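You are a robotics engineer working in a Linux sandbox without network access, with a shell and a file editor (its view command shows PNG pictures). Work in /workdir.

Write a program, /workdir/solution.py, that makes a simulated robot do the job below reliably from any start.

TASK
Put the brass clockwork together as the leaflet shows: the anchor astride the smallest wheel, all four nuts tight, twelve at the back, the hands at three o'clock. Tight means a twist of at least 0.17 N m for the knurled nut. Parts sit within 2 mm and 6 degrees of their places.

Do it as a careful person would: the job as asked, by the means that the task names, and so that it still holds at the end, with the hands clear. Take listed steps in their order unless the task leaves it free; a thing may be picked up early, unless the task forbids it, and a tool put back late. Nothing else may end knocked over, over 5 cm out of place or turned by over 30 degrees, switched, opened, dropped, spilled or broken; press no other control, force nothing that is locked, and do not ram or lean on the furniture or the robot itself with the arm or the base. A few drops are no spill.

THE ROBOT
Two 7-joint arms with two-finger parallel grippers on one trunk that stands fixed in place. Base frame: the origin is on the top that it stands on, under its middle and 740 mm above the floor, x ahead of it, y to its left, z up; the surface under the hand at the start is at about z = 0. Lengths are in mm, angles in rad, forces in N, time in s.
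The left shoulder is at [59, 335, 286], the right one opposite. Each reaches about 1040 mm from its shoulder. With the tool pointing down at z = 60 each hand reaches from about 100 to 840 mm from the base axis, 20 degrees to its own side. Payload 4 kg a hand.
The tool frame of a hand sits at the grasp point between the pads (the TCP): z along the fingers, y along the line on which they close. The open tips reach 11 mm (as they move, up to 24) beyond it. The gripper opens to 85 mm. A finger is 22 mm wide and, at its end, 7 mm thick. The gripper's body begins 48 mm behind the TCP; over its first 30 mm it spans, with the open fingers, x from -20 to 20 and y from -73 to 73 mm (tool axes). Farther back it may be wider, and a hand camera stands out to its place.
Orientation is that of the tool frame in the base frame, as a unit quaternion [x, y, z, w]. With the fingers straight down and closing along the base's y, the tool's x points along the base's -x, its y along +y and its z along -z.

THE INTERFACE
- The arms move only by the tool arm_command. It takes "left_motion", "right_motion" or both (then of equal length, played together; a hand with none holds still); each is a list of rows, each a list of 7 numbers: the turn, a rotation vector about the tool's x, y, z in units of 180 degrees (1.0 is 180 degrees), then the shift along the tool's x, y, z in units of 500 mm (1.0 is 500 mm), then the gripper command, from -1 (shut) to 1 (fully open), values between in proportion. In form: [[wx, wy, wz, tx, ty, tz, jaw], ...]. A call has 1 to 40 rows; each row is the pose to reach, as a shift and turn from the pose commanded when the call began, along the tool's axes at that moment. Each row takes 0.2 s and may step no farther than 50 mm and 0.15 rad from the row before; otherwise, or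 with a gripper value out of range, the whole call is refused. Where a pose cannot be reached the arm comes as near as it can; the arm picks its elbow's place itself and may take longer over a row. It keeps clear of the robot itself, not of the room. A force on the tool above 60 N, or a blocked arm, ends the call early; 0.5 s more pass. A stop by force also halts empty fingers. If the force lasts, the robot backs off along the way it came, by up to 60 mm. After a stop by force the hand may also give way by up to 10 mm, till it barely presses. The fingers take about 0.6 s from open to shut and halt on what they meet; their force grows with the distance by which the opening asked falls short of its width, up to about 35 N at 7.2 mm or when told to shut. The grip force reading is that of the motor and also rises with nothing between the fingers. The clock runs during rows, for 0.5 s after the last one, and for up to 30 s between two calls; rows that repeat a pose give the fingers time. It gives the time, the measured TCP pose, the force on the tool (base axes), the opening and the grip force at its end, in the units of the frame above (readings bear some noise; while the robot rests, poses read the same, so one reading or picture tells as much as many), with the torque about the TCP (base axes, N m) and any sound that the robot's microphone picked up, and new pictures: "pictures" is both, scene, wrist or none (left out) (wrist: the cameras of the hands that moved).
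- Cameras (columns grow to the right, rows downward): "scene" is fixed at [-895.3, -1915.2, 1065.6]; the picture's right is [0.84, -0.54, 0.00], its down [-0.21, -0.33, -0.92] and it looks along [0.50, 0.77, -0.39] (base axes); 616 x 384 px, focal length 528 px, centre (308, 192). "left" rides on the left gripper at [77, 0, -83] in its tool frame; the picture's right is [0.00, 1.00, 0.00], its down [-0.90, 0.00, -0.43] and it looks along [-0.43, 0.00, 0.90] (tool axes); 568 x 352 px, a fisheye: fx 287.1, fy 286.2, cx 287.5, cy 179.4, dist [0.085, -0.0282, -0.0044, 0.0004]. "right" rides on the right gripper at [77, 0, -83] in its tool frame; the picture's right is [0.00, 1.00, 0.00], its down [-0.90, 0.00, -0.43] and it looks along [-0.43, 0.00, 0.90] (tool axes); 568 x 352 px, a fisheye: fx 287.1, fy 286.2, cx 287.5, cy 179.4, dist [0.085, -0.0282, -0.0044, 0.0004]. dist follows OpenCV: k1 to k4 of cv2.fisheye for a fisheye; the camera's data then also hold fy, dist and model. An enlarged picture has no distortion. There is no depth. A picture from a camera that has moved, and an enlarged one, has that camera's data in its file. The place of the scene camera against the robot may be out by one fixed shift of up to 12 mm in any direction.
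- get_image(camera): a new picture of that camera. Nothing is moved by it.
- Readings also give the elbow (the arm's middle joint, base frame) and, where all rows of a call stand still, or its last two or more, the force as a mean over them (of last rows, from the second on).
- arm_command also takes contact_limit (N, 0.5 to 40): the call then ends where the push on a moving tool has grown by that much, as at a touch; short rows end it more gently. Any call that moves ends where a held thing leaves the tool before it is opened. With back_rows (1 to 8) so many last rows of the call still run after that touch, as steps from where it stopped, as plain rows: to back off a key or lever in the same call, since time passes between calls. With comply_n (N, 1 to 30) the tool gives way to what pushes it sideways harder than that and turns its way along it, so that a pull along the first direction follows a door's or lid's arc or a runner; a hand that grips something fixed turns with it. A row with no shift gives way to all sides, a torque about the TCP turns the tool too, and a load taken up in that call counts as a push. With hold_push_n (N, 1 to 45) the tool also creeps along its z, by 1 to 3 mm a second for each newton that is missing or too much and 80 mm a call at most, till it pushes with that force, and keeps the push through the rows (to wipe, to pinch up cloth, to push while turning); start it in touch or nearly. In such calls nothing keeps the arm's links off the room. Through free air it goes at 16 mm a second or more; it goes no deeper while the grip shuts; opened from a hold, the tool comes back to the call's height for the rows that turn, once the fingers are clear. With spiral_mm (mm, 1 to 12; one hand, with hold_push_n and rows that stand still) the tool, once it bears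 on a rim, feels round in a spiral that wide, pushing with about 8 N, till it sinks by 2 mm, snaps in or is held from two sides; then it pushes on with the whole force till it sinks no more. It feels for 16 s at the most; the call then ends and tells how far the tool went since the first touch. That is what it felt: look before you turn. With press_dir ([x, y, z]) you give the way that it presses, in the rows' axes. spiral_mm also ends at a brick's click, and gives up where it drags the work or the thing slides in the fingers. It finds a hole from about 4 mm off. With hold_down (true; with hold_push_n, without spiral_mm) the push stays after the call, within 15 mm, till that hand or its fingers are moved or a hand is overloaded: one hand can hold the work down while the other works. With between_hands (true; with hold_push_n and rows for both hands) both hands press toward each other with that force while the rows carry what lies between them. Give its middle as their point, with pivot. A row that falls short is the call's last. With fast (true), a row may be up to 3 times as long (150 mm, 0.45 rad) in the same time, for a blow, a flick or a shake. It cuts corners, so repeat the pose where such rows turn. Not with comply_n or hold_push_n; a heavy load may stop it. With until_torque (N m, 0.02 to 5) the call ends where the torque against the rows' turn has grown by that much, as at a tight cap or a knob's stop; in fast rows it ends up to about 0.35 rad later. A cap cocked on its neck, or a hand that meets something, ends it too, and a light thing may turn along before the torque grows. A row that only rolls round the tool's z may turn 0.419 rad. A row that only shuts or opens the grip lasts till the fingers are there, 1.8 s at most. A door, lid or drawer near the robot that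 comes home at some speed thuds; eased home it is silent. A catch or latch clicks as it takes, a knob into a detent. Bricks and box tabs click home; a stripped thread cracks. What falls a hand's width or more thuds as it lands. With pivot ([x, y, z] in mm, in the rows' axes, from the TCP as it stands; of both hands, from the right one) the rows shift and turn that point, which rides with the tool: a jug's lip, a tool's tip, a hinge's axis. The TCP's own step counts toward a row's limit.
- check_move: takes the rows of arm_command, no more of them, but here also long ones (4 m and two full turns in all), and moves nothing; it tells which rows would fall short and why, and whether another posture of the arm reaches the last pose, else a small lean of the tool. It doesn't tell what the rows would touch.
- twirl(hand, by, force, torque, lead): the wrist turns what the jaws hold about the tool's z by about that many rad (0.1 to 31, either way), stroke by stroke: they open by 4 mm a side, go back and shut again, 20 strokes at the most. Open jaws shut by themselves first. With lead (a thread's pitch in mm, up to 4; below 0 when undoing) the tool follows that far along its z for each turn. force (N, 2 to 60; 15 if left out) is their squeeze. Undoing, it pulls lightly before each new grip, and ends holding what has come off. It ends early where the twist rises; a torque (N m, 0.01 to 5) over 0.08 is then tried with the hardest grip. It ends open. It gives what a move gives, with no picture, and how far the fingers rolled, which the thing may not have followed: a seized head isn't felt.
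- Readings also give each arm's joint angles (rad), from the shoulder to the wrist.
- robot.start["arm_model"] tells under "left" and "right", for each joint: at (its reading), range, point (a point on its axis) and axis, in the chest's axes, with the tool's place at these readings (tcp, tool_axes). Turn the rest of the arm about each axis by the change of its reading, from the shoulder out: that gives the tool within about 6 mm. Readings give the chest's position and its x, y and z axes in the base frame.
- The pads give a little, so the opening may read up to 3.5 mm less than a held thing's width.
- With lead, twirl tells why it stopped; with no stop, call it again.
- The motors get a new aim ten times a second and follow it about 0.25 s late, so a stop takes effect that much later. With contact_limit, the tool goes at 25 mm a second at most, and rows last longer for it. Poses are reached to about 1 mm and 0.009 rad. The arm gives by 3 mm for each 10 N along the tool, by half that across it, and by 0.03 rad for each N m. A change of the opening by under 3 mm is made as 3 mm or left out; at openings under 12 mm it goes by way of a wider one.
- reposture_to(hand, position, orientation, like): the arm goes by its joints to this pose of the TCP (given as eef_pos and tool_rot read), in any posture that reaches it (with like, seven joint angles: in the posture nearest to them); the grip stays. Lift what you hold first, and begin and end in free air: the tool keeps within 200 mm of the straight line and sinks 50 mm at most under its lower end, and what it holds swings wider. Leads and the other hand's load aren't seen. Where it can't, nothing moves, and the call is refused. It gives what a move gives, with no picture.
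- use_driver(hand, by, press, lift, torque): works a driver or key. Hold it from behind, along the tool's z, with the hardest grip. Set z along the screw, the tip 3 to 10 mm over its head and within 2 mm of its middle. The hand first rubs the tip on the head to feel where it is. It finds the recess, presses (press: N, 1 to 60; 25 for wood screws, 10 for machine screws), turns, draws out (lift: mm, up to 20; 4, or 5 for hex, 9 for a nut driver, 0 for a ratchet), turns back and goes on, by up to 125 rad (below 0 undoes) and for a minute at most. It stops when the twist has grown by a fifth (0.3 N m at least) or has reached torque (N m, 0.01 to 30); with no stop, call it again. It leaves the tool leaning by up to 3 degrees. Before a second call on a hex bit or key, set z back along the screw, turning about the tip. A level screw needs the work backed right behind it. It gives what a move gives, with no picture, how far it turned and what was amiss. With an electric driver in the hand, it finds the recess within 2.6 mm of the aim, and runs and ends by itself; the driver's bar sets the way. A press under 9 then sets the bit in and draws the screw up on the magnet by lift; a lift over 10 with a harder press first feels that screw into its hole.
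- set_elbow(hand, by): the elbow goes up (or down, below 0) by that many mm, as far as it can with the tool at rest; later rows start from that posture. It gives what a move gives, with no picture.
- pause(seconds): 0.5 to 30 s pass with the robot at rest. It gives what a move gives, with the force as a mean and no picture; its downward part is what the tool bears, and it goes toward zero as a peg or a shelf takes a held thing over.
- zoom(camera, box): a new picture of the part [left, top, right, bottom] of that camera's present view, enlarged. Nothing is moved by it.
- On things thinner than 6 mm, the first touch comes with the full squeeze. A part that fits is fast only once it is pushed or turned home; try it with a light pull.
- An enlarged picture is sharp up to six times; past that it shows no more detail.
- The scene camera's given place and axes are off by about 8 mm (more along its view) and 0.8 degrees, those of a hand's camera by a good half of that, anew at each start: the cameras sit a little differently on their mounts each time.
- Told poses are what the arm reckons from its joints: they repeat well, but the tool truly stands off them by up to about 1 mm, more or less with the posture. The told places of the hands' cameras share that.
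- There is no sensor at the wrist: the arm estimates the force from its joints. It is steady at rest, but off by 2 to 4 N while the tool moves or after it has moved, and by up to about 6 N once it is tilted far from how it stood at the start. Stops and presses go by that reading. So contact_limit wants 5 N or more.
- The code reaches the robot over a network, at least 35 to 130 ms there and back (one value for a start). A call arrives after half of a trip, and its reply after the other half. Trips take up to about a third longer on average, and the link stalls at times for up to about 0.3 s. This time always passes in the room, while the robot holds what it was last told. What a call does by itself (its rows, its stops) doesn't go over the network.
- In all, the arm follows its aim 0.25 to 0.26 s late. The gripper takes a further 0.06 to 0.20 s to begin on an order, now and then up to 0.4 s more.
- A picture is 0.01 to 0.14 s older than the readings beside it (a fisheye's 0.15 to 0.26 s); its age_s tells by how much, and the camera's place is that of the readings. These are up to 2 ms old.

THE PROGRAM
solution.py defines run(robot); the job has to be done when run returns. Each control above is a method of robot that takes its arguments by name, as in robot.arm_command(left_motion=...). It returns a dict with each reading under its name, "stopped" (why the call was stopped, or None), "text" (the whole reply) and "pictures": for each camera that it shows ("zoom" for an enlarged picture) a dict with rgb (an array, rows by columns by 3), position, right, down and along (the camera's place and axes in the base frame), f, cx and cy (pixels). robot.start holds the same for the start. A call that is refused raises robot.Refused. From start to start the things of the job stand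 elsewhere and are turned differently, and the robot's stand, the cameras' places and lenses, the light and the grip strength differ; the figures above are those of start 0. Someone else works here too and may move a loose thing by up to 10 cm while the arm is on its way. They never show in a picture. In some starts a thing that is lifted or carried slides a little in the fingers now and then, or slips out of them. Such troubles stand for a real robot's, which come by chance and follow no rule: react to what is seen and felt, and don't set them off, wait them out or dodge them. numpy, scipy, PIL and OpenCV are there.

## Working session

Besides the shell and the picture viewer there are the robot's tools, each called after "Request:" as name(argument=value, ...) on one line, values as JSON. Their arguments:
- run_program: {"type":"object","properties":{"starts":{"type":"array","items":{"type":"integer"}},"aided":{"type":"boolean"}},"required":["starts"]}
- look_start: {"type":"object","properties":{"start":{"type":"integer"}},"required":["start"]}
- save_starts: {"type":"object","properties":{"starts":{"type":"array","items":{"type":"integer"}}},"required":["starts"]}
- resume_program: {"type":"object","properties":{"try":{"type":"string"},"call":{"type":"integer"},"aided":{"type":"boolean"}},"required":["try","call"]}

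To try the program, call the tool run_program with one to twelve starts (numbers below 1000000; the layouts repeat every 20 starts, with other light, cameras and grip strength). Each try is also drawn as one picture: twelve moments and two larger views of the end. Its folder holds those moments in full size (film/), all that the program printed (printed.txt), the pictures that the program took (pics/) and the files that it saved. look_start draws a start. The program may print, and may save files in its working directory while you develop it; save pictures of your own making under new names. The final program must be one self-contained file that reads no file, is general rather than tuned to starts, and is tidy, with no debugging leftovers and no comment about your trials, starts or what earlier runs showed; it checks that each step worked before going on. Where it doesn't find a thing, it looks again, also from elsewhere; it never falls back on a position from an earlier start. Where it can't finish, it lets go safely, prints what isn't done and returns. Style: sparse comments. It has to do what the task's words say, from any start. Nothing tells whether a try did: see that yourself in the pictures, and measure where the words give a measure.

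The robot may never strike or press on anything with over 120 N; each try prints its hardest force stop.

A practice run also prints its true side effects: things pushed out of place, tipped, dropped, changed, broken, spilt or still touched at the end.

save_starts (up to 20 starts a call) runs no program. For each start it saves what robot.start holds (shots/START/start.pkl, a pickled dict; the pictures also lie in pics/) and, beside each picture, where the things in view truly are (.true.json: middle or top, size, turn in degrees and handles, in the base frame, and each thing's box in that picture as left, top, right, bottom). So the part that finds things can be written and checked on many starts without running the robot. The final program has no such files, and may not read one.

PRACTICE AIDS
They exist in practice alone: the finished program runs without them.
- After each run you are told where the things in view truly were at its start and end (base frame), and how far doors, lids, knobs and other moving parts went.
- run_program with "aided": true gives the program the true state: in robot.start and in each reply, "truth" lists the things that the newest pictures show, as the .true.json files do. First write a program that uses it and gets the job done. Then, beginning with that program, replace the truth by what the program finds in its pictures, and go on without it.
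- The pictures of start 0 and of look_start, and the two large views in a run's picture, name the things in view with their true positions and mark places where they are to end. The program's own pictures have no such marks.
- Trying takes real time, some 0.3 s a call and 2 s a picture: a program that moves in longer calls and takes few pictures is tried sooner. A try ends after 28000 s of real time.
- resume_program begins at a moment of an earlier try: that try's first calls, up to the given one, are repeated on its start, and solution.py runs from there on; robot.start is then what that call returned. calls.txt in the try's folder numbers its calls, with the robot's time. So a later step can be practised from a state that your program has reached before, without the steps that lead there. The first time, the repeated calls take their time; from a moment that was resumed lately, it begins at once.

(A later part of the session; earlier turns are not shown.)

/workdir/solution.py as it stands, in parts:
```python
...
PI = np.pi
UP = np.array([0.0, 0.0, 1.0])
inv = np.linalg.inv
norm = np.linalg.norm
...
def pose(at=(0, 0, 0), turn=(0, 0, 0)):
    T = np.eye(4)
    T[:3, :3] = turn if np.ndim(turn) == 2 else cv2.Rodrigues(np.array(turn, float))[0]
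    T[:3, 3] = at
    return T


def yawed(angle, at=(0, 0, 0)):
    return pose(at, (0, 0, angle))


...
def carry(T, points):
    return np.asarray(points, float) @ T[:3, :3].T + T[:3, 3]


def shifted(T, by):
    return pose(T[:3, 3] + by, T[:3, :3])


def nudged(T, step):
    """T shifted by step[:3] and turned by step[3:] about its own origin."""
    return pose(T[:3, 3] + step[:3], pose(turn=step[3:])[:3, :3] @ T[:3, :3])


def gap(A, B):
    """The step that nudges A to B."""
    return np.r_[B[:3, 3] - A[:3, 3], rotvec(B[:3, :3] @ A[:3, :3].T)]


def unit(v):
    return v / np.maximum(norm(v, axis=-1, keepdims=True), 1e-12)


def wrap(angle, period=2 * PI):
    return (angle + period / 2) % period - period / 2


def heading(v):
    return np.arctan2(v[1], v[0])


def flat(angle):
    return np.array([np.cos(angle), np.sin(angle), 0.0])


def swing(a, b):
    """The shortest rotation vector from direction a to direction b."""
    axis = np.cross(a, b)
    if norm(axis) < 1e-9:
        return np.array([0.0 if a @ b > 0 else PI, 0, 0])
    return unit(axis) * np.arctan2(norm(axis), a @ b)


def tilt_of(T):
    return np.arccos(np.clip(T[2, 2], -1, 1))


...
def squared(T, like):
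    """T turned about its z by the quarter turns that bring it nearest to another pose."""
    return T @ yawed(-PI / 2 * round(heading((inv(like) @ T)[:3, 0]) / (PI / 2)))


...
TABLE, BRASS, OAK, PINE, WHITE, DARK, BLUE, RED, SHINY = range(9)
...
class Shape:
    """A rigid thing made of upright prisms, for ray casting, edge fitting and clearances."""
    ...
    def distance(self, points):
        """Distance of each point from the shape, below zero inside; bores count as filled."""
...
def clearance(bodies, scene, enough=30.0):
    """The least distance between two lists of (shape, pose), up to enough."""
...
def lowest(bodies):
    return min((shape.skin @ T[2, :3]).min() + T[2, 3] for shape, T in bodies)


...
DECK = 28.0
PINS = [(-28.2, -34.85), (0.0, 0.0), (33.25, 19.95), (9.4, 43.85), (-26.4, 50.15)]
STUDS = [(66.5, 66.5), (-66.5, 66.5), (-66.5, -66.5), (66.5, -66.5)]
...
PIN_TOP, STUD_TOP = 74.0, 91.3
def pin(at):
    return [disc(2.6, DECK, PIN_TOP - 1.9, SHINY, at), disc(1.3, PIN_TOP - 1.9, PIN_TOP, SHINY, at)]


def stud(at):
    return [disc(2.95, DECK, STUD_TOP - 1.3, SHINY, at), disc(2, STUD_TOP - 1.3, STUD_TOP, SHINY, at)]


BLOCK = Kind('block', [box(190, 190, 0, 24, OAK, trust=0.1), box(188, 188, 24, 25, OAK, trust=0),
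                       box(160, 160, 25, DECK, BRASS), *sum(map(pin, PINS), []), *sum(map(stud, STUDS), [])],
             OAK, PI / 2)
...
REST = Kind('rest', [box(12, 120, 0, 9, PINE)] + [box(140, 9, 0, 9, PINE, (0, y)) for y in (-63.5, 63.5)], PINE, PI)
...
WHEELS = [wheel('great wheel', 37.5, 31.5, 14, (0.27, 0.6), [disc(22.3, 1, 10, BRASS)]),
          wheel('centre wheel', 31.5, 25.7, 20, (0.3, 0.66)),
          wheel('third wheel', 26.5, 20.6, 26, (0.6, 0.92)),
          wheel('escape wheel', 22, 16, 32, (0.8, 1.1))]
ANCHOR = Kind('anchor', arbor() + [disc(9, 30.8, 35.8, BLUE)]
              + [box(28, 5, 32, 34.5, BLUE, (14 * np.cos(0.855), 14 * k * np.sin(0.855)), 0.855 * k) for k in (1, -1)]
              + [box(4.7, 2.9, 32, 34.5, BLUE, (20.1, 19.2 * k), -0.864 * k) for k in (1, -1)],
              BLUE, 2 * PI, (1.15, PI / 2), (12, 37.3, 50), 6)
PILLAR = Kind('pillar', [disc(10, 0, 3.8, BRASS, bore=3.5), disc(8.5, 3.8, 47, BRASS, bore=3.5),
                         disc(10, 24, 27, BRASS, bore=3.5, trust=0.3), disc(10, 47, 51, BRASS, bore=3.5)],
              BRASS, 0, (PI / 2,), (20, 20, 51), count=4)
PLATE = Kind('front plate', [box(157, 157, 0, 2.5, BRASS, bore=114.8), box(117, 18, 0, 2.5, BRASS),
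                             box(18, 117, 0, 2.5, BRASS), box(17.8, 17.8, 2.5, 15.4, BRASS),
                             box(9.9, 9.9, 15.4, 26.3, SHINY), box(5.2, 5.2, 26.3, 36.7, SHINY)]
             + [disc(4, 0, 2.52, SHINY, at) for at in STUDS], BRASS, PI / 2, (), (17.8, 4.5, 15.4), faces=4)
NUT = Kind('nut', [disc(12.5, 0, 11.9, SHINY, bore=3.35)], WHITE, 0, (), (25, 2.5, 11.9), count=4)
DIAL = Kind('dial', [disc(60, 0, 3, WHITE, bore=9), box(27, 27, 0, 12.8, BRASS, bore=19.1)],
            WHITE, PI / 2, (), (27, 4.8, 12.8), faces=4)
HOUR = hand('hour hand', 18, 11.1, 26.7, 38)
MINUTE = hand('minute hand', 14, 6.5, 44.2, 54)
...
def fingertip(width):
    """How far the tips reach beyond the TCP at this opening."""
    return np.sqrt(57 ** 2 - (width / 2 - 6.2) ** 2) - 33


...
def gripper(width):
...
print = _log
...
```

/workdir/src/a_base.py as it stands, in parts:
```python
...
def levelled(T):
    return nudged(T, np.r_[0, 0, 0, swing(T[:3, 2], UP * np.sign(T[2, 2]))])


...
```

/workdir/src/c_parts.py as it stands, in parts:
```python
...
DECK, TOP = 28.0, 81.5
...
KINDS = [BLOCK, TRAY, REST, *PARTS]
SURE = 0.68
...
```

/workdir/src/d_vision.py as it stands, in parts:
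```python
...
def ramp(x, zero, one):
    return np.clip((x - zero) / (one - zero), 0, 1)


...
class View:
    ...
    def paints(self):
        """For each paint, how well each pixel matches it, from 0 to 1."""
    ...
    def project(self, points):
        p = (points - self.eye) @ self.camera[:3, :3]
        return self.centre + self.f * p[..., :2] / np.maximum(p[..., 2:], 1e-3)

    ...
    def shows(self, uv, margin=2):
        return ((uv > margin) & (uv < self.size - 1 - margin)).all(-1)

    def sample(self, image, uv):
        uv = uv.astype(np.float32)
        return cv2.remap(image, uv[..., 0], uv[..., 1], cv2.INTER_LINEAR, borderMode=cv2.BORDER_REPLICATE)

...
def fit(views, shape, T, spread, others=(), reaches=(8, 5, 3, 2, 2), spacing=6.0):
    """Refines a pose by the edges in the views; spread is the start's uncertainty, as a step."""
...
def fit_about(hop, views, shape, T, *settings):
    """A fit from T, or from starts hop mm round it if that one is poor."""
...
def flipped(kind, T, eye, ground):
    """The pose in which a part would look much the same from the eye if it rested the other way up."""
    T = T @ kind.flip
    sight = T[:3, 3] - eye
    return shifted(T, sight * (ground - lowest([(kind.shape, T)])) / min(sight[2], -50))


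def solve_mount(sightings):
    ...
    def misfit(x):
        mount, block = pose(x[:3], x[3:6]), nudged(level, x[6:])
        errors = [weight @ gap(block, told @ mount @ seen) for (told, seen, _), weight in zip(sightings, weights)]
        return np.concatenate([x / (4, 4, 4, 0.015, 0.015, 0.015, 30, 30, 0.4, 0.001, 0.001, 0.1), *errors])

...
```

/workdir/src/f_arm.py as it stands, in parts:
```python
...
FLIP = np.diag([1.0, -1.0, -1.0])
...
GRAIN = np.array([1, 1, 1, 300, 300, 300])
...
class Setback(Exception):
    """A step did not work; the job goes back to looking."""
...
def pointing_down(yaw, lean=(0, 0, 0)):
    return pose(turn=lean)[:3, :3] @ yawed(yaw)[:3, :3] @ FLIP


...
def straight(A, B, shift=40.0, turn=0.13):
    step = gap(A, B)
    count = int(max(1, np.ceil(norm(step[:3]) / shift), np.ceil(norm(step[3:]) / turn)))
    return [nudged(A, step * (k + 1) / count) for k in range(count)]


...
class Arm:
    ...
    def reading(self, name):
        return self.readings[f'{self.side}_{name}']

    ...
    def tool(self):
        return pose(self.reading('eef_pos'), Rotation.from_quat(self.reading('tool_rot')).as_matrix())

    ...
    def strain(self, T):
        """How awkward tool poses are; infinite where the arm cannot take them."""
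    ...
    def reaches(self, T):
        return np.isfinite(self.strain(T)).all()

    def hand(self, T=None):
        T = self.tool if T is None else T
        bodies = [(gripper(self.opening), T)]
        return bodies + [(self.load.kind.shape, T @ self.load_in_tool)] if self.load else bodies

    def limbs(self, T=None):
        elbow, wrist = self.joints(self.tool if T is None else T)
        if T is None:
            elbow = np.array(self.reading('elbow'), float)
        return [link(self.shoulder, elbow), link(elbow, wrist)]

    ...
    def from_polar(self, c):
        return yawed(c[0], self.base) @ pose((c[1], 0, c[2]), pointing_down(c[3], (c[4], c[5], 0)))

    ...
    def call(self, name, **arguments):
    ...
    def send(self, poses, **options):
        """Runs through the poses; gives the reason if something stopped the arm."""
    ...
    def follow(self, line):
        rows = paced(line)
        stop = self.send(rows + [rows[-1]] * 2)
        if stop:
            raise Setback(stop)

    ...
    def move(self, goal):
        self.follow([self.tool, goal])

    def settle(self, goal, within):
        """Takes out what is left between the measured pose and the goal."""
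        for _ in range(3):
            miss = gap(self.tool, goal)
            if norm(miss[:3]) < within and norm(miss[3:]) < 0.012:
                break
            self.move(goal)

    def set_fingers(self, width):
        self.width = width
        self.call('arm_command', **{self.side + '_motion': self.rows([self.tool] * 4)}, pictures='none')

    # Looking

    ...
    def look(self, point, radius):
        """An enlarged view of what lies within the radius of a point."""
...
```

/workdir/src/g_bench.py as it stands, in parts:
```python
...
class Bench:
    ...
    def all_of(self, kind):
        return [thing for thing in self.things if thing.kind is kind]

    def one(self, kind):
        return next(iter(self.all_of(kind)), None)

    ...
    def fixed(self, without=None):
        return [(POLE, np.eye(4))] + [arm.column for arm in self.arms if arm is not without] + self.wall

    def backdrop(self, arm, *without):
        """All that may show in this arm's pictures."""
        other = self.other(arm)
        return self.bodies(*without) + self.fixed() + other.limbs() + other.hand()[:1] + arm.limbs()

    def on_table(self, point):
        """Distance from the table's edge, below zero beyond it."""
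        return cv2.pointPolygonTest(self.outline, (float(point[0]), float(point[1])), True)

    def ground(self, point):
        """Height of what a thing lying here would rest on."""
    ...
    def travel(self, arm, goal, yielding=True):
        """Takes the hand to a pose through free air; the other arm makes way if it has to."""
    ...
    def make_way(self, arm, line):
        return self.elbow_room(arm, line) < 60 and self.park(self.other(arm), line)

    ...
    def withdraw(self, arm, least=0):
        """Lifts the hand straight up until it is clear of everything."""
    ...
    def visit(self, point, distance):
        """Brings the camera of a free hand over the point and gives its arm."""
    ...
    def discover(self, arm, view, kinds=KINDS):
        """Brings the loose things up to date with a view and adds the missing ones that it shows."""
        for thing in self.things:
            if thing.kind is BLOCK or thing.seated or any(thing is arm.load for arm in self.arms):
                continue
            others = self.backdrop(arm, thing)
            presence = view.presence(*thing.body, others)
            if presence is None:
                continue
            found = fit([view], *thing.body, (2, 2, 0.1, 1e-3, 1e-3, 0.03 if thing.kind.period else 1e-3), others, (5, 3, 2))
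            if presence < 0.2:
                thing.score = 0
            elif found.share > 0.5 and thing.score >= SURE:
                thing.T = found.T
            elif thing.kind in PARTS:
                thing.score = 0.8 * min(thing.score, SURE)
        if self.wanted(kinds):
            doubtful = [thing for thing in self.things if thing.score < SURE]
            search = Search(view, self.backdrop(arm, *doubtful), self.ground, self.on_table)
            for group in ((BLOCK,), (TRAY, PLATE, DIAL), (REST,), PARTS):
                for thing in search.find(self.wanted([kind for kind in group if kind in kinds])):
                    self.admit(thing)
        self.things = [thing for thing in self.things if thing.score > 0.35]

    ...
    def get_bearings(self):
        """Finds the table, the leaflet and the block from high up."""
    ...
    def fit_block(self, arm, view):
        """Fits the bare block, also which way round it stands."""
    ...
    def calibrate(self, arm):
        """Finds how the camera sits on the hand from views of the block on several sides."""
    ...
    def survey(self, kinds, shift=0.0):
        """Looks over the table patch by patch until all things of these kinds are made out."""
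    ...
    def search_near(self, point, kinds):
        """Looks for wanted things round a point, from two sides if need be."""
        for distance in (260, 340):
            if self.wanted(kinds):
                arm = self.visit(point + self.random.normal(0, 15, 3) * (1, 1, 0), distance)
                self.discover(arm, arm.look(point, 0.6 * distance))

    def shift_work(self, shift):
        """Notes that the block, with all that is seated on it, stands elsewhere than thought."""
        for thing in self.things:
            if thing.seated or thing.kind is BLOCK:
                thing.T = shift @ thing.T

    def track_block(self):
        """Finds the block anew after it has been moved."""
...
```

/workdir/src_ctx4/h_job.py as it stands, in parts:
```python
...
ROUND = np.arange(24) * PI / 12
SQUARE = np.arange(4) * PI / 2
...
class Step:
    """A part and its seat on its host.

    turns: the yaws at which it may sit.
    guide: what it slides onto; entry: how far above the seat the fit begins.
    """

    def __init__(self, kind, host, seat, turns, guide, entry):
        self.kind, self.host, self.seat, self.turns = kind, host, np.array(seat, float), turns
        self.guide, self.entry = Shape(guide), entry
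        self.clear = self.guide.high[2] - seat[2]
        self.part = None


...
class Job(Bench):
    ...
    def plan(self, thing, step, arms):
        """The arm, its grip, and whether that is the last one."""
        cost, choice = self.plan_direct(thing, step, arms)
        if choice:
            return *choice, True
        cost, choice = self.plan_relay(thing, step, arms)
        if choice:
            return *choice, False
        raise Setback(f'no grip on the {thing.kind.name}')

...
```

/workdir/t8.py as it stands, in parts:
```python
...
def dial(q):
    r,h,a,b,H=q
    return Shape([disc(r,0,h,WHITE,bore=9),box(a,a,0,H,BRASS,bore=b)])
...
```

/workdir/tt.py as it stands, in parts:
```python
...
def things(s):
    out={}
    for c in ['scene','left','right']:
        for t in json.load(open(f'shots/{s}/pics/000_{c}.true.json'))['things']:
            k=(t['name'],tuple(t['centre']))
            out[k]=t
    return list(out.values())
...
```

```bash
cd /workdir && git -C /workdir status >/dev/null 2>&1; rm src/h_job.py && cat > src/h_plan.py <<'EOF'


# ---------------------------------------------------------------- choosing arms, grips and places

class Step:
    """A part and its seat on its host.

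    turns: the yaws at which it may sit.
    guide: what it slides onto; entry: how far above the seat the fit begins.
    """

    def __init__(self, kind, host, seat, turns, guide, entry):
        self.kind, self.host, self.seat, self.turns = kind, host, np.array(seat, float), turns
        self.guide, self.entry = Shape(guide), entry
        self.clear = self.guide.high[2] - seat[2]
        self.part, self.screwed, self.done = None, 0.0, False


def leaflet_steps():
    post = [prism for prism in PLATE.shape.prisms if prism[8] > 3]
    astride = heading(np.subtract(PINS[3], PINS[4]))
    return [*(Step(kind, BLOCK, (*at, DECK), ROUND, pin(at), PIN_TOP - DECK) for kind, at in zip(WHEELS, PINS)),
            Step(ANCHOR, BLOCK, (*PINS[4], DECK), [astride], pin(PINS[4]), PIN_TOP - DECK),
            *(Step(PILLAR, BLOCK, (*at, DECK), ROUND, stud(at), STUD_TOP - DECK) for at in STUDS),
            Step(PLATE, BLOCK, (0, 0, TOP - 2.5), SQUARE, sum(map(stud, STUDS), []), STUD_TOP - TOP + 2.5),
            *(Step(NUT, BLOCK, (*at, TOP), ROUND, stud(at), STUD_TOP - TOP) for at in STUDS),
            Step(DIAL, PLATE, (0, 0, 2.5), [0], post, 12.9),
            Step(HOUR, PLATE, (0, 0, 15.4), [-PI / 2], post, 10.9),
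            Step(MINUTE, PLATE, (0, 0, 26.3), [0], post, 10.4)]


# The tool's pose in the part's frame as the fingers close (at) and once the part has settled in them (held).
Grip = collections.namedtuple('Grip', 'at held width cost family')
SLACK = 12


def pad_pose(hold, lean, beyond, higher):
    """The tool leaning about its closing line, a pad's corner beyond the part's axis; and the length of contact."""
    width, low, high = hold
    R, side = pose(turn=(0, lean, 0))[:3, :3] @ FLIP, -1 if lean < 0 else 1
    corner = np.array([side * (22 * np.cos(lean) - beyond), 0, low + higher - min(1.2, 4 * abs(lean))])
    T = pose(corner - R @ (11 * side, 0, fingertip(width)), R)
    axis = carry(inv(T), np.outer(np.arange(low, high, 0.25), UP))
    return T, 0.25 * ((np.abs(axis[:, 0]) < 11) & (axis[:, 2] < fingertip(width))).sum()


def rests(kind, held, width):
    """Costs and poses, the best first, in which a held part can be put down; a tipped one falls onto its foot."""
    found = []
    for tilt in (0, 0.9, -0.9, 1.1, -1.1, 1.3, -1.3):
        T = pose(turn=tilt * held[:3, 1])
        T = shifted(T, -carry(T, kind.shape.middle) * (1, 1, 0) - lowest([(kind.shape, T)]) * UP)
        drop = max(0, 1.2 - lowest([(gripper(width), T @ held)]))
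        if drop < 3.5:
            found.append((5 * abs(tilt) + 1.5 * (1 + (T @ held)[2, 2]) + drop, shifted(T, drop * UP)))
    return sorted(found, key=lambda rest: rest[0])


@functools.lru_cache(None)
def grips(kind, last):
    """Ways to take a part; the last grip, which seats it, stands nearly upright on it."""
    sides = [(np.eye(4), kind.hold)] + ([(kind.flip, kind.under)] if kind.under and not last else [])
    ways = [(0, 11, 0)] + [(lean, 14, 0) for lean in (0.15, -0.15, 0.3, -0.3)]
    if not last:
        ways += itertools.product(np.outer(np.arange(0.45, 1.55, 0.15), (1, -1)).ravel(), (4.5, 7.5, 11, 15), (0, 7))
    skews = (0, 0.17, -0.17, 0.35, -0.35) if kind.faces == 6 and not last else (0,)
    found = []
    for family, ((frame, hold), way) in enumerate(itertools.product(sides, ways)):
        T, contact = pad_pose(hold, *way)
        label = np.eye(4) if kind.reversible else frame
        onward = [(0, None)] if last else rests(kind, label @ T, hold[0])
        if contact < 5.5 or not onward:
            continue
        for roll in np.arange(kind.faces) * 2 * PI / kind.faces:
            if roll == 0 or kind.period > PI / 3:
                opened, shut = (clearance([(gripper(hold[0] + more), frame @ yawed(roll) @ T)], [(kind.shape, np.eye(4))], 2)
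                                for more in (SLACK, 1.4))
            if min(opened, shut) > 0.2:
                cost = (5 if last else 1) * abs(way[0]) + 1.5 * ramp(contact, 13, 5) + ramp(opened, 2, 0.2) + onward[0][0]
                found += [Grip(frame @ yawed(roll + skew) @ T, label @ yawed(roll) @ T, hold[0], cost + 2 * abs(skew), family)
                          for skew in skews]
    return found


class Planner(Bench):
    def seats(self, step):
        return self.one(step.host).T @ np.array([yawed(turn, step.seat) for turn in step.turns])

    def cheapest(self, offers, price, tries=1500):
        """The cheapest of (bound, ...) offers by a price that is never below the bound, and that price."""
        offers = [(offer[0], offer[0] + self.shake * self.random.random(), offer[1:])
                  for offer in offers if np.isfinite(offer[0])]
        best, choice = np.inf, None
        for bound, shaken, offer in sorted(offers, key=lambda offer: offer[1])[:tries]:
            if shaken >= 0.8 * best:
                break
            cost = price(*offer) + shaken - bound
            if cost < best:
                best, choice = cost, offer
        return best, choice

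    def effort(self, arm, T, width, without, floor=0.0):
        """How awkward it is to come to T with the fingers round this width, and to leave; infinite if it cannot be."""
        if lowest([(gripper(width), T)]) < floor + 0.8:
            return np.inf
        line = [T @ pose((0, 0, -back)) for back in (0, 18, 45)] + [shifted(T, 25 * UP), shifted(T, 65 * UP)]
        cost = arm.strain(line).max()
        if not np.isfinite(cost):
            return np.inf
        hands = [(gripper(width + SLACK), P) for P in line[:3 if T[2, 2] < -0.99 else 5]]
        near = clearance(hands, self.bodies(*without), 10)
        if near < 1.5:
            return np.inf
        tall = min(clearance(hands, self.fixed(), 35), clearance(arm.limbs(T), self.fixed(arm), 25) + 10)
        return np.inf if tall < 16 else cost + 2 * ramp(near, 10, 1.5) + 2 * ramp(tall, 35, 16)

    def taking(self, arm, thing, grip):
        without = [thing, self.one(REST)] if thing.kind is PLATE else [thing]
        return self.effort(arm, thing.T @ grip.at, grip.width, without, np.clip(lowest([thing.body]), -2, 3))

    def best_goal(self, arm, thing, held, width, goals, costs=0.0):
        """The cost and the goal of the handiest way to put a held thing down; costs are those of the goals."""
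        costs = costs + np.zeros(len(goals))
        bounds = costs + arm.strain(goals @ held)
        cost, choice = self.cheapest(((bounds[k], k) for k in np.argsort(bounds)[:60]),
                                     lambda k: costs[k] + self.effort(arm, goals[k] @ held, width, [thing]))
        return cost, None if choice is None else goals[choice[0]]

    def finishes(self, thing, step):
        """Each arm and grip that can seat the part, after the cost of doing so."""
        seats, costs, found = self.seats(step), {}, []
        for arm, (n, grip) in itertools.product(self.arms, enumerate(grips(step.kind, True))):
            key = arm, grip.family if len(seats) > 1 else n
            if key not in costs:
                costs[key] = self.best_goal(arm, thing, grip.held, grip.width, seats)[0]
            if np.isfinite(costs[key]):
                found.append((costs[key] + grip.cost, arm, grip))
        return sorted(found, key=lambda finish: finish[0])

    def free_places(self, thing, step):
        """Upright poses on bare places of the table, and what it costs to bring the part there and on to its seat."""
        radius, seat = thing.kind.radius, self.seats(step)[0, :3, 3]
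        spots = np.array([(x, y, 0.0) for x in range(100, 800, 35) for y in range(-700, 701, 35)
                          if self.on_table((x, y)) > radius + 60])
        room = np.min([shape.distance(carry(inv(T), spots + z * UP)) for z in (5, 35)
                       for shape, T in self.bodies(thing) + self.fixed()], axis=0) - radius
        spots, room = spots[room > 20], room[room > 20]
        costs = (norm(spots - thing.middle, axis=1) + 0.5 * norm(spots - seat, axis=1)) / 400 + 2 * ramp(room, 90, 20)
        places = np.array([yawed(turn, spot) for spot in spots for turn in ROUND]).reshape(-1, 4, 4)
        onward = np.full(len(places), 8.0)
        for cost, arm, grip in self.finishes(thing, step):
            if grip.family == 0 or len(step.turns) == 1:
                onward = np.minimum(onward, cost + arm.strain(places @ grip.at))
        return places, np.repeat(costs, len(ROUND)) + onward

    def best_rest(self, arm, thing, held, width, places, costs):
        """The cost and the goal of the handiest way to put a held part on one of the places."""
        for extra, rest in rests(thing.kind, held, width)[:3]:
            if tilt_of(rest) < 0.1 or arm.load or tilt_of(thing.T) > 0.15:
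                cost, goal = self.best_goal(arm, thing, held, width, places @ rest, costs + extra)
                if goal is not None:
                    return cost, goal
        return np.inf, None

    def plan_direct(self, thing, step):
        offers = [(cost + arm.strain(thing.T @ grip.at), arm, grip, cost) for cost, arm, grip in self.finishes(thing, step)]
        return self.cheapest(offers, lambda arm, grip, cost: cost + self.taking(arm, thing, grip))

    def plan_relay(self, thing, step):
        """An arm and a grip that put a part on a handier spot, and upright if that can be done in one go."""
        table, places, onward = grips(thing.kind, False), self.free_places(thing, step), {}
        least = places[1].min(initial=np.inf)

        def price(arm, grip):
            key = arm, grip.family
            cost = self.taking(arm, thing, grip) if np.isfinite(onward.get(key, 0)) else np.inf
            if np.isfinite(cost) and key not in onward:
                onward[key] = self.best_rest(arm, thing, grip.held, grip.width, *places)[0] - least
            return cost + grip.cost + onward.get(key, 0)

        poses = thing.T @ np.array([grip.at for grip in table])
        offers = [(strain + grip.cost, arm, grip) for arm in self.arms for strain, grip, T in zip(arm.strain(poses), table, poses)
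                  if np.isfinite(strain) and lowest([(gripper(grip.width), T)]) > -1]
        cost, choice = self.cheapest(offers, price)
        return cost + least, choice

    def plan(self, thing, step):
        """The arm, its grip, and whether that grip is the last."""
        cost, direct = self.plan_direct(thing, step)
        relay_cost, relay = self.plan_relay(thing, step) if cost > 6 else (np.inf, None)
        print(f'plan {thing.kind.name}: direct {cost:.1f} relay {relay_cost:.1f}')  # dev
        if not (direct or relay):
            raise Setback(f'no grip on the {thing.kind.name}')
        return (*direct[:2], True) if cost <= relay_cost else (*relay, False)

    def plan_turn(self, block, turn):
        """An arm, its grip across two pins, the block's way round in the air, and its lift."""
        others, pairs = self.bodies(block), []
        for k, roll in itertools.product((0, 2, 3, 4), (PI / 2, -PI / 2)):
            across = np.r_[PINS[k], 0]
            width = norm(across) + 5.2
            T = pose(across / 2 + (DECK + 9 + fingertip(width)) * UP, pointing_down(heading(across) + roll))
            if clearance([(gripper(width + SLACK), T)], [(BLOCK.shape, np.eye(4))], 5) > 3:
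                pairs.append(Grip(T, T, width, width / 15, k))
        offers = []
        for lift, share, (shift, angle) in itertools.product((11, 20, 40, 70), (1, 0.5),
                                                             [(0, 0), *itertools.product((20, 40), ROUND[::3])]):
            way = np.array([nudged(block.T, np.r_[s * shift * flat(angle) + lift * UP, 0, 0, s * share * turn])
                            for s in np.linspace(0, 1, 13)])
            reach = max(min(arm.strain(pose(carry(way[-1], (*at, TOP - lift)), pointing_down(heading(way[-1, :3, 3] - arm.base))))
                            for arm in self.arms) for at in STUDS)
            for arm, grip in itertools.product(self.arms, pairs):
                cost = lift / 15 + shift / 30 + 6 * (1 - share) + 2 * min(reach, 5) + grip.cost + arm.strain(way @ grip.at).max()
                offers.append((cost, arm, grip, way, lift, cost))

        def price(arm, grip, way, lift, cost):
            end = shifted(way[-1], -lift * UP)
            bodies = [(BLOCK.shape, shifted(T, -4 * UP)) for T in way]
            room = clearance([(BLOCK.shape, end)], others + self.fixed())
            if room < 8 or clearance(bodies, others + self.fixed(), 6) < 5 or self.on_table(end[:3, 3]) < 130:
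                return np.inf
            return cost + 2 * ramp(room, 30, 8) + max(self.effort(arm, T @ grip.at, grip.width, [block]) for T in (block.T, *way[::4]))

        choice = self.cheapest(offers, price)[1]
        if choice is None:
            raise Setback('there is no room to turn the block')
        return choice[:4]
EOF
cat > src/i_job.py <<'EOF'


# ---------------------------------------------------------------- the job

THREAD, PITCH, TIGHT = 6.4, 1.0, 0.3
TIME_LIMIT = 7000
AIM_ERROR, NO_TWIRL = np.zeros(3), False  # dev


class Job(Planner):
    def __init__(self, robot):
        super().__init__(robot)
        self.steps = leaflet_steps()

    # Looking at parts

    def look_at(self, arm, thing):
        return arm.look(thing.middle, 1.15 * thing.kind.shape.radius + 8)

    def refine(self, arm, thing, views, T, spread, reach):
        """A fit of the part from the pose T, searching its edges within reach mm."""
        pixels = reach * views[-1].f / norm(views[-1].eye - thing.middle)
        found = fit(views, thing.kind.shape, T, spread, self.backdrop(arm, thing),
                    np.r_[np.geomspace(max(3, pixels), 2.5, 5 if pixels > 6 else 3), 2.5])
        if not thing.kind.period:
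            found.T = nudged(T, np.r_[gap(T, found.T)[:3], swing(T[:3, 2], found.T[:3, 2])])
        return found

    def fit_resting(self, arm, thing, views, T, reach):
        """Fits a part in the views, level if it may be, and then sideways in the last one alone."""
        found = self.refine(arm, thing, views, T, (4, 4, 4, 0.08, 0.08, 0.1), reach)
        if abs(found.T[2, 2]) > 0.988:
            level = self.refine(arm, thing, views, levelled(found.T), (4, 4, 2, 1e-4, 1e-4, 0.1), 1)
            found = level if level.share > found.share - 0.05 else found
        return self.refine(arm, thing, views[-1:], found.T, (0.5, 0.5, 0.05, 1e-4, 1e-4, 0.005), 1) if views[1:] else found

    def examine(self, arm, thing, views, reach=3.0):
        """Refines the pose of a resting part; tells whether it is there."""
        kind = thing.kind
        found = self.fit_resting(arm, thing, views, thing.T, reach)
        if found.share < 0.7 and kind.under and not kind.reversible:
            T = flipped(kind, found.T, views[-1].eye, self.ground(thing.middle))
            over = self.fit_resting(arm, thing, views, T, reach)
            print(f'flip test {found.share:.2f} {over.share:.2f}')  # dev
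            found = over if over.share > found.share + 0.1 else found
        presence = views[-1].presence(kind.shape, found.T, self.backdrop(arm, thing))
        print(f'{kind.name}: share {found.share:.2f} presence {presence or -1:.2f} tilt {tilt_of(found.T):.3f} moved', gap(thing.T, found.T) * (1, 1, 1, 1e3, 1e3, 1e3))  # dev
        if found.share < 0.45 or (presence is not None and presence < 0.25):
            return False
        thing.T, thing.score = found.T, max(thing.score, found.share + 0.1)
        if kind is DIAL:
            self.find_twelve(thing, views)
        return True

    def find_twelve(self, dial, views):
        """Turns the dial's frame so that its y points to the red mark."""
        patch = np.dstack([*np.mgrid[-3:4, 49:58], np.full((7, 9), 3)]).reshape(-1, 3)
        red = np.zeros(4)
        for view, k in itertools.product(views, range(4)):
            uv = view.project(carry(dial.T @ yawed(SQUARE[k]), patch))
            red[k] += (view.sample(view.paints[..., RED], uv[None]) * view.shows(uv)).mean()
        if red.max() > max(0.12, 3 * np.sort(red)[2]):
            dial.T, dial.oriented = dial.T @ yawed(SQUARE[red.argmax()]), True

    def locate(self, kind):
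        """A loose part of this kind, looked for until it is found."""
        for shift in (0, 140, -90, 70):
            loose = [thing for thing in self.all_of(kind) if not thing.seated]
            if any(thing.score >= SURE for thing in loose) or (loose and (shift or self.shake < 1.5)):
                return min(loose, key=lambda thing: norm(thing.middle - self.one(BLOCK).middle) + 1000 * (thing.score < SURE)
                           + 300 * self.shake * self.random.random())
            self.survey([kind], shift)
        raise Setback(f'the {kind.name} is nowhere in sight')

    def lose(self, thing, why):
        if thing in self.things:
            self.things.remove(thing)
        self.search_near(thing.middle * (1, 1, 0), [thing.kind])
        raise Setback(f'the {thing.kind.name} {why}')

    def take_stock(self, arm, thing):
        """Looks at a part with all that lies round it, then at the part alone; gives that view."""
        self.discover(arm, arm.look(thing.middle, 130))
        if thing in self.things:
            view = self.look_at(arm, thing)
            if self.examine(arm, thing, [view], 5):
                return view
        self.lose(thing, 'is not where it was')

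    def gauge(self, arm):
        """Measures how the part sits in the fingers, also after it has slid or swung there; tells whether it could."""
        thing = arm.load
        views = [self.look_at(arm, thing)]
        best = self.refine(arm, thing, views, thing.T, (1, 1, 0.3, 5e-4, 5e-4, 0.03), 1.5)
        plain, about = best.share, pose((0, 0, fingertip(arm.opening) - 6))
        for pitch, slide in itertools.product((0, 0.1, -0.1, 0.25, -0.25, 0.45, -0.45, 0.7, -0.7, 1, -1), (0, 3, 7)):
            T = arm.tool @ about @ pose((0, 0, slide), (0, pitch, 0)) @ inv(about) @ arm.load_in_tool
            found = self.refine(arm, thing, views, T, (2, 2, 2, 0.05, 0.05, 0.05), 3)
            if found.share > max(best.share + 0.2 * abs(pitch), plain + 0.05):
                best = found
            if best.share > (0.62 if abs(pitch) < 0.3 else 0.5):
                break
        print(f'{thing.kind.name} in hand: share {plain:.2f} {best.share:.2f} moved', gap(arm.load_in_tool, inv(arm.tool) @ best.T) * (1, 1, 1, 1e3, 1e3, 1e3))  # dev
        if best.share > 0.35:
            thing.T, arm.load_in_tool = best.T, inv(arm.tool) @ best.T
        return best.share > 0.35

    def sight_seat(self, arm, step):
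        """Measures the host and then the guide itself; gives the shift of the guide on the host."""
        host = self.one(step.host)
        top = carry(host.T, step.seat + step.clear * UP)
        view = arm.look(top, 150 if step.kind is PLATE else 60)
        found = fit_about(5, [view], *host.body, (3, 3, 0.5, 1e-4, 1e-4, 0.02), self.backdrop(arm, host), (14, 8, 5, 3, 2, 2))
        print(f'{host.kind.name}: share {found.share:.2f} moved', gap(host.T, found.T) * (1, 1, 1, 1e3, 1e3, 1e3))  # dev
        if found.share < 0.45:
            self.track_block()
            raise Setback('the block was not where it had been')
        self.shift_work(found.T @ inv(host.T))
        if step.kind is PLATE:
            return np.eye(4)
        found = fit([arm.look(top - 10 * UP, 25)], step.guide, host.T, (0.4, 0.4, 0.2, 1e-4, 1e-4, 0.002),
                    self.backdrop(arm), (5, 3, 2))
        print(f'guide: share {found.share:.2f} moved', gap(host.T, found.T) * (1, 1, 1, 1e3, 1e3, 1e3))  # dev
        return found.T @ inv(host.T) if found.share > 0.5 else np.eye(4)

    # Taking and putting down

    def stand_off(self, arm, T, offsets):
        """Goes to the first free one of these offsets from T, given along the tool's axes."""
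        for offset in offsets:
            P = T @ pose(offset)
            if arm.reaches(P) and self.room(arm, P) > 4 and lowest(arm.hand(P)) > 15:
                return self.travel(arm, P)
        raise Setback('there is no room to look')

    def approach(self, thing, step):
        """Brings a hand before a part, measuring it from two places; gives the plan that holds in the end."""
        far = [(x, y, -z) for z in (90, 140, 60) for x, y in ((-55, 35), (-55, -35), (0, 55), (0, -55), (40, 0), (0, 0))]
        near = [(0, 0, -z) for z in (32, 45, 60, 80)]
        plan, views = self.plan(thing, step), []
        for _ in range(6):
            arm, grip, last = plan
            T = thing.T @ grip.at
            arm.set_fingers(grip.width + SLACK)
            self.stand_off(arm, T, near if views else far)
            if not views:
                views = [self.take_stock(arm, thing)]
            else:
                views = [views[0], self.look_at(arm, thing)]
                if not self.examine(arm, thing, views):
                    self.lose(thing, 'is not where it was')
            good = norm(gap(T, thing.T @ grip.at)[3:]) < 0.2 and np.isfinite(self.taking(arm, thing, grip))
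            if good and last:
                good = thing.oriented and np.isfinite(self.best_goal(arm, thing, grip.held, grip.width, self.seats(step))[0])
            if good and views[1:]:
                return plan
            if not good:
                plan = self.plan(thing, step)
                views = views if plan[0] is arm else []
        raise Setback(f'the {thing.kind.name} gives no steady grip')

    def close_on(self, arm, thing, grip, back):
        """Comes from this far back along the fingers and shuts them; tells whether they hold the thing."""
        T = thing.T @ grip.at
        before = T @ pose((0, 0, -back))
        arm.move(before)
        if not arm.send(straight(before, T, 4) + [T] * 2, contact_limit=8) or norm(gap(arm.tool, T)[:3]) < 2.5:
            arm.settle(T, 0.9)
            arm.set_fingers(0)
            print('gripped', arm.opening, arm.reading('finger_force'), arm.reading('wrist_force'), gap(arm.tool, T))  # dev
            if grip.width - 6 < arm.opening < grip.width + 2:
                miss = (gap(arm.tool, T)[:3] @ T[:3, :3]) * (1, 0, 1)
                arm.load, arm.load_in_tool, arm.load_width = thing, pose(miss) @ inv(grip.held), grip.width
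                return True
            arm.set_fingers(grip.width + SLACK)
        print('missed', gap(arm.tool, T))  # dev
        arm.move(before)
        return False

    def fetch(self, step):
        """Ends with a part for this step held upright and gives the arm."""
        for _ in range(5):
            thing = self.locate(step.kind)
            if thing.score < SURE or self.shake > 0.5:
                self.take_stock(self.visit(thing.middle, 240), thing)
            arm, grip, last = self.approach(thing, step)
            print(f'grip: {arm.side} last {last} lean {tilt_of(grip.held @ pose(turn=FLIP)):.2f} tool {tilt_of(thing.T @ grip.at @ pose(turn=FLIP)):.2f}')  # dev
            if not self.close_on(arm, thing, grip, max(20, thing.kind.hold[2] - thing.kind.hold[1] + 5)):
                self.withdraw(arm)
                self.lose(thing, 'is not where the fingers went')
            self.withdraw(arm, 30)
            if last:
                return arm
            self.set_aside(arm, step)
        raise Setback(f'the {step.kind.name} does not come to hand')

    def lower(self, arm, goal, marks, force=6):
        """Goes down onto a goal by the heights above it; gives the height at which it touched or ended."""
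        stop = arm.send([shifted(goal, z * UP) for z in marks], contact_limit=force)
        print('lowered', bool(stop), gap(goal, arm.tool), arm.reading('wrist_force'))  # dev
        return arm.tool[2, 3] - goal[2, 3]

    def feel(self, arm, goal):
        """Feels round for the hole from where the part bears; gives the height that is left."""
        arm.send([arm.tool] * 3, hold_push_n=8, spiral_mm=3, press_dir=(-arm.tool[2, :3]).tolist())
        print('felt', gap(goal, arm.tool), arm.reading('wrist_force'), [l for l in arm.readings['text'].split('\n') if not l.startswith(('left', 'right', 'chest', 'time', 'head'))])  # dev
        return arm.tool[2, 3] - goal[2, 3]

    def let_go(self, arm, thing):
        arm.load = None
        arm.set_fingers(arm.load_width + 9)
        back = arm.tool @ pose((0, 0, -15 if arm.tool[2, 2] < -0.9 else -35))
        arm.follow([arm.tool, back, shifted(back, (thing.kind.hold[2] - thing.kind.hold[1] + 7) * UP)])

    def set_aside(self, arm, step):
        """Puts the held part on a free spot, upright if the grip allows."""
        thing = arm.load
        for _ in range(3):
            held = inv(arm.load_in_tool)
            goal = self.best_rest(arm, thing, held, arm.load_width, *self.free_places(thing, step))[1]
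            if goal is None:
                break
            self.travel(arm, shifted(goal @ held, 55 * UP))
            margin = 8 if self.gauge(arm) else 25
            if norm(gap(held, inv(arm.load_in_tool))[3:]) > 0.15:
                continue
            T = goal @ inv(arm.load_in_tool)
            T = shifted(T, max(0, 1 - lowest(arm.hand(T)[:1])) * UP)
            arm.move(shifted(T, margin * UP))
            self.lower(arm, T, np.r_[np.arange(margin - 1, 4, -2), np.arange(4, -4, -0.8)])
            self.let_go(arm, thing)
            if tilt_of(goal) > 0.1 or margin > 8:
                self.things.remove(thing)
                self.search_near(thing.middle * (1, 1, 0), [thing.kind])
            return
        raise Setback(f'there is no spot for the {thing.kind.name}')

    # The steps

    def insert(self, arm, step):
        """Brings the held part down onto its seat, or a nut onto its thread."""
        thing, seats = arm.load, self.seats(step)
        back = 0 if thing.kind is PLATE else thing.kind.radius + 12
        rise = max(step.clear, STUD_TOP + 4 - seats[0, 2, 3]) + 10
        for _ in range(2):
            held = inv(arm.load_in_tool)
            turning = np.array([0.15 * norm(gap(arm.tool, seat @ held)[3:]) for seat in seats])
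            seat = self.best_goal(arm, thing, held, arm.load_width, seats, turning)[1] if held[2, 2] < -0.9 else None
            if seat is None:
                break
            self.stand_off(arm, seat @ held, [(-back, 0, -rise), (0, back, -rise), (0, -back, -rise),
                                              (-back, 0, -rise - 20), (0, 0, -rise - 30)])
            if not self.gauge(arm):
                raise Setback(f'the {thing.kind.name} does not sit in the fingers as it should')
            if norm(gap(held, inv(arm.load_in_tool))[3:]) < 0.08:
                on_host = inv(self.one(step.host).T) @ seat
                seat = self.sight_seat(arm, step) @ self.one(step.host).T @ on_host
                return self.slide_home(arm, step, seat, rise)
        self.set_aside(arm, step)
        raise Setback(f'the {thing.kind.name} needs another grip')

    def slide_home(self, arm, step, seat, rise):
        T = seat @ inv(arm.load_in_tool)
        T = shifted(T, AIM_ERROR)  # dev
        arm.follow([arm.tool, shifted(T, rise * UP), shifted(T, (step.clear + 3) * UP)])
        arm.settle(shifted(T, (step.clear + 3) * UP), 0.5)
        marks = np.r_[np.arange(step.clear + 2, step.entry + 2, -4), np.arange(step.entry + 2, step.entry - 4, -1),
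                      np.arange(step.entry - 4, 3, -4), np.arange(3, -4, -0.8)]
        home = THREAD + 2 if step.kind is NUT else 3.5
        with contextlib.suppress(Slip):
            height = self.lower(arm, T, marks)
            if height > max(home, step.entry - 5):
                height = self.feel(arm, T)
            if home < height < step.entry - 3:
                T = pose(np.r_[arm.tool[:2, 3], T[2, 3]], T[:3, :3])
                height = self.lower(arm, T, marks[marks < height], 12)
            if height > home + 0.7:
                raise Setback(f'the {step.kind.name} does not go home')

    def sits_right(self, arm, thing, step):
        """Looks at a part on its seat, from a second place if need be; tells whether it sits as it should."""
        seat = min(self.seats(step), key=lambda seat: norm(gap(seat, thing.T)[3:]))
        if step.kind is NUT:
            seat = shifted(seat, max(0, THREAD - step.screwed * PITCH / 2 / PI) * UP)
        expected = pose(seat[:3, 3], levelled(thing.T)[:3, :3])
        for again in (False, True):
            thing.T = expected
            arm = self.visit(thing.middle, 190) if again else arm
            there = self.examine(arm, thing, [self.look_at(arm, thing)])
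            miss = gap(seat, thing.T)
            print('confirm', miss)  # dev
            if (there and norm(miss[:2]) < 3 and abs(miss[2]) < 4 and tilt_of(thing.T) < 0.1
                    and (len(step.turns) > 4 or abs(miss[5]) < 0.075)):
                thing.T = pose(np.r_[thing.T[:2, 3], seat[2, 3]], levelled(thing.T)[:3, :3])
                return True
        if not there:
            self.lose(thing, 'is not on its seat')
        return False

    def assemble(self, step):
        arm = next((arm for arm in self.arms if arm.load), None) or self.fetch(step)
        thing = arm.load
        self.insert(arm, step)
        self.let_go(arm, thing)
        if not self.sits_right(arm, thing, step):
            raise Setback(f'the {thing.kind.name} sits amiss')
        if thing.kind is PLATE:
            thing.T = squared(thing.T, self.one(BLOCK).T)
        thing.seated, step.part = True, thing

    def review(self, step):
        """Makes sure that a part still sits right, and seats it anew if not."""
        if step.part:
            thing, arm = step.part, self.visit(step.part.middle, 190)
            thing.seated, step.part = False, None
            if self.sits_right(arm, thing, step):
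                thing.seated, step.part = True, thing
                return
        self.assemble(step)

    def tighten(self, step):
        """Runs a nut that sits on its thread down and twists it tight."""
        nut, grip = step.part, grips(NUT, True)[0]
        seats = self.seats(step)
        offers = [(*self.best_goal(arm, nut, grip.held, grip.width, seats,
                                   np.array([norm(gap(arm.tool, seat @ grip.held) * GRAIN) / 600 for seat in seats])), arm)
                  for arm in self.arms]
        _, seat, arm = min(offers, key=lambda offer: offer[0])
        if seat is None:
            raise Setback('the nut is out of reach')
        arm.set_fingers(grip.width + 9)
        self.stand_off(arm, seat @ grip.held, [(0, 0, -z) for z in (38, 50, 65)])
        self.make_way(arm, [seat @ yawed(turn) @ grip.held for turn in ROUND[::2]])
        if not self.examine(arm, nut, [self.look_at(arm, nut)]):
            self.track_block()
            raise Setback('the nut is not where it was')
        full = 2 * PI * THREAD / PITCH
        for _ in range(6):
            left = max(0, full - step.screwed)
            nut.T = pose(np.r_[nut.T[:2, 3], seat[2, 3] + left * PITCH / 2 / PI], seat[:3, :3])
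            T = pose(carry(nut.T, grip.held[:3, 3]) + 2 * UP, pointing_down(heading(arm.tool[:3, 0])))
            arm.move(T)
            reply = arm.call('twirl', hand=arm.side, by=float(min(16, left + 6)), force=15, lead=PITCH,
                             torque=TIGHT if step.screwed < full + 6 else 0.75 * TIGHT)
            print('twirl', reply['fingers rolled'], reply['stopped'], gap(T, arm.tool), arm.reading('joint angles'), [l for l in arm.readings['text'].split('\n') if not l.startswith(('left', 'right', 'chest', 'time', 'head'))])  # dev
            arm.width = arm.opening
            step.screwed += reply['fingers rolled']
            if 'torque asked for' in (reply['stopped'] or '') and step.screwed > 0.7 * full:
                nut.T = pose(np.r_[nut.T[:2, 3], seat[2, 3]], seat[:3, :3])
                return self.withdraw(arm, 30)
        raise Setback('the nut does not get tight')

    def sight_block(self, arm):
        block = self.one(BLOCK)
        found = self.fit_block(arm, arm.look(block.middle, 135))
        print(f'block: share {found.share:.2f} moved', gap(block.T, found.T) * (1, 1, 1, 1e3, 1e3, 1e3))  # dev
        if found.share < 0.55:
            self.track_block()
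            raise Setback('the block was not where it had been')
        block.T = yawed(heading(found.T[:3, 0]), np.r_[found.T[:2, 3], np.clip(found.T[2, 3], -0.5, 1.5)])

    def face_leaflet(self):
        """Turns the bare block until its twelve o'clock side is at the back, where the leaflet stands."""
        block = self.one(BLOCK)
        for tries in range(4):
            turn = wrap(heading(self.wall[0][1][:3, 0]) - heading(block.T[:3, 1])) if self.wall else 0
            if abs(turn) < 0.25 and not (tries or self.shake):
                return
            arm = self.visit(block.middle, 320)
            self.sight_block(arm)
            self.discover(arm, arm.look(block.middle, 230))
            turn = wrap(heading(self.wall[0][1][:3, 0]) - heading(block.T[:3, 1]))
            if abs(turn) < 0.25:
                return
            self.turn_block(block, *self.plan_turn(block, turn))
        raise Setback('the block does not come round')

    def turn_block(self, block, arm, grip, way, lift):
        print(f'turn: {arm.side} pins {grip.family} lift {lift}', gap(way[0], way[-1]))  # dev
        start = block.T
        arm.set_fingers(grip.width + SLACK)
        self.stand_off(arm, start @ grip.at, [(0, 0, -z) for z in (75, 95)])
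        self.make_way(arm, list(way @ grip.at))
        self.sight_block(arm)
        if norm(gap(start, block.T) * GRAIN) > 12 or not self.close_on(arm, block, grip, 45):
            raise Setback('the block is not where it was')
        line = way @ grip.at + (block.T @ grip.at - start @ grip.at) * (0, 0, 0, 1)
        try:
            arm.move(line[0])
            arm.settle(line[0], 1.5)
            arm.follow([arm.tool, *line[1:]])
            self.lower(arm, shifted(line[-1], -lift * UP), np.r_[np.arange(lift - 1, 6, -3), np.arange(6, -8, -1)], 11)
        finally:
            if not arm.empty and arm.tool[2, 3] > line[0, 2, 3] - lift + 3:
                self.lower(arm, shifted(arm.tool, -lift * UP), np.arange(lift - 1, -8, -1.5), 11)
            arm.load, block.T = None, yawed(heading(block.T[:3, 0]), np.r_[block.T[:2, 3], start[2, 3]])
            arm.set_fingers(grip.width + SLACK)
            self.withdraw(arm, 60)

    # Keeping on

    def prepare(self):
        if self.one(BLOCK):
            self.track_block()
        else:
            self.get_bearings()
        for arm in self.arms:
            self.calibrate(arm)
        self.survey(KINDS)

    def recover(self, step, attempt):
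        """Gets back to a state from which the step can be begun again."""
        for arm in self.arms:
            thing = arm.load
            if thing and arm.empty:
                arm.load = None
                self.things.remove(thing)
                self.withdraw(arm)
                self.search_near(thing.middle * (1, 1, 0), [thing.kind])
            else:
                self.withdraw(arm)
                if thing and attempt % 3 == 0:
                    self.set_aside(arm, step)

    def persist(self, action, *step, attempts=15):
        """Tries an action until it works, with more variety from try to try."""
        for attempt in range(attempts):
            if self.readings['time'] > TIME_LIMIT:
                raise Setback('time is up')
            self.shake = min(attempt, 5) / 2
            try:
                if attempt:
                    self.recover(next(iter(step), None), attempt)
                return action(*step)
            except (Setback, np.linalg.LinAlgError) as setback:
                print(f'Setback: {setback}')
        raise Setback('too many setbacks')

    def get_ready(self):
        self.persist(self.prepare, attempts=5)
        with contextlib.suppress(Setback):
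            self.persist(self.face_leaflet, attempts=6)

    def do(self, step):
        if step.kind is PLATE:
            self.persist(self.review, next(earlier for earlier in self.steps if earlier.kind is ANCHOR))
        self.persist(self.assemble, step)
        if step.kind is NUT and not NO_TWIRL:
            self.persist(self.tighten, step, attempts=4)
        step.done = True

    def stand_down(self):
        """Puts down what is still held and takes both hands clear of the work."""
        for arm in self.arms:
            if arm.load:
                with contextlib.suppress(Setback):
                    self.persist_briefly(arm)
            with contextlib.suppress(Setback):
                self.withdraw(arm)
                self.travel(arm, arm.from_polar([0.5 * arm.sign, 330, 300, 0, 0, 0]))
EOF
python - <<'EOF'
def sub(f, a, b):
    s = open(f).read()
    assert s.count(a) == 1, (f, a, s.count(a))
    open(f, 'w').write(s.replace(a, b))
sub('/workdir/src/d_vision.py', "x / (4, 4, 4, 0.015", "x / (5, 5, 7, 0.015")
sub('/workdir/src/g_bench.py', '''            presence = view.presence(*thing.body, others)
            if presence is None:
''', '''            presence = view.presence(*thing.body, others)
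            if presence is None or unit(view.eye - thing.middle)[2] < 0.55:
''')
sub('/workdir/src/f_arm.py', '''    def set_fingers(self, width):
        self.width = width
        self.call(''', '''    def set_fingers(self, width):
        if width == self.width and abs(width - self.opening) < 3:
            return
        self.width = width
        self.call(''')
EOF
./build.sh && wc -l solution.py
```

```text
2023 solution.py
```

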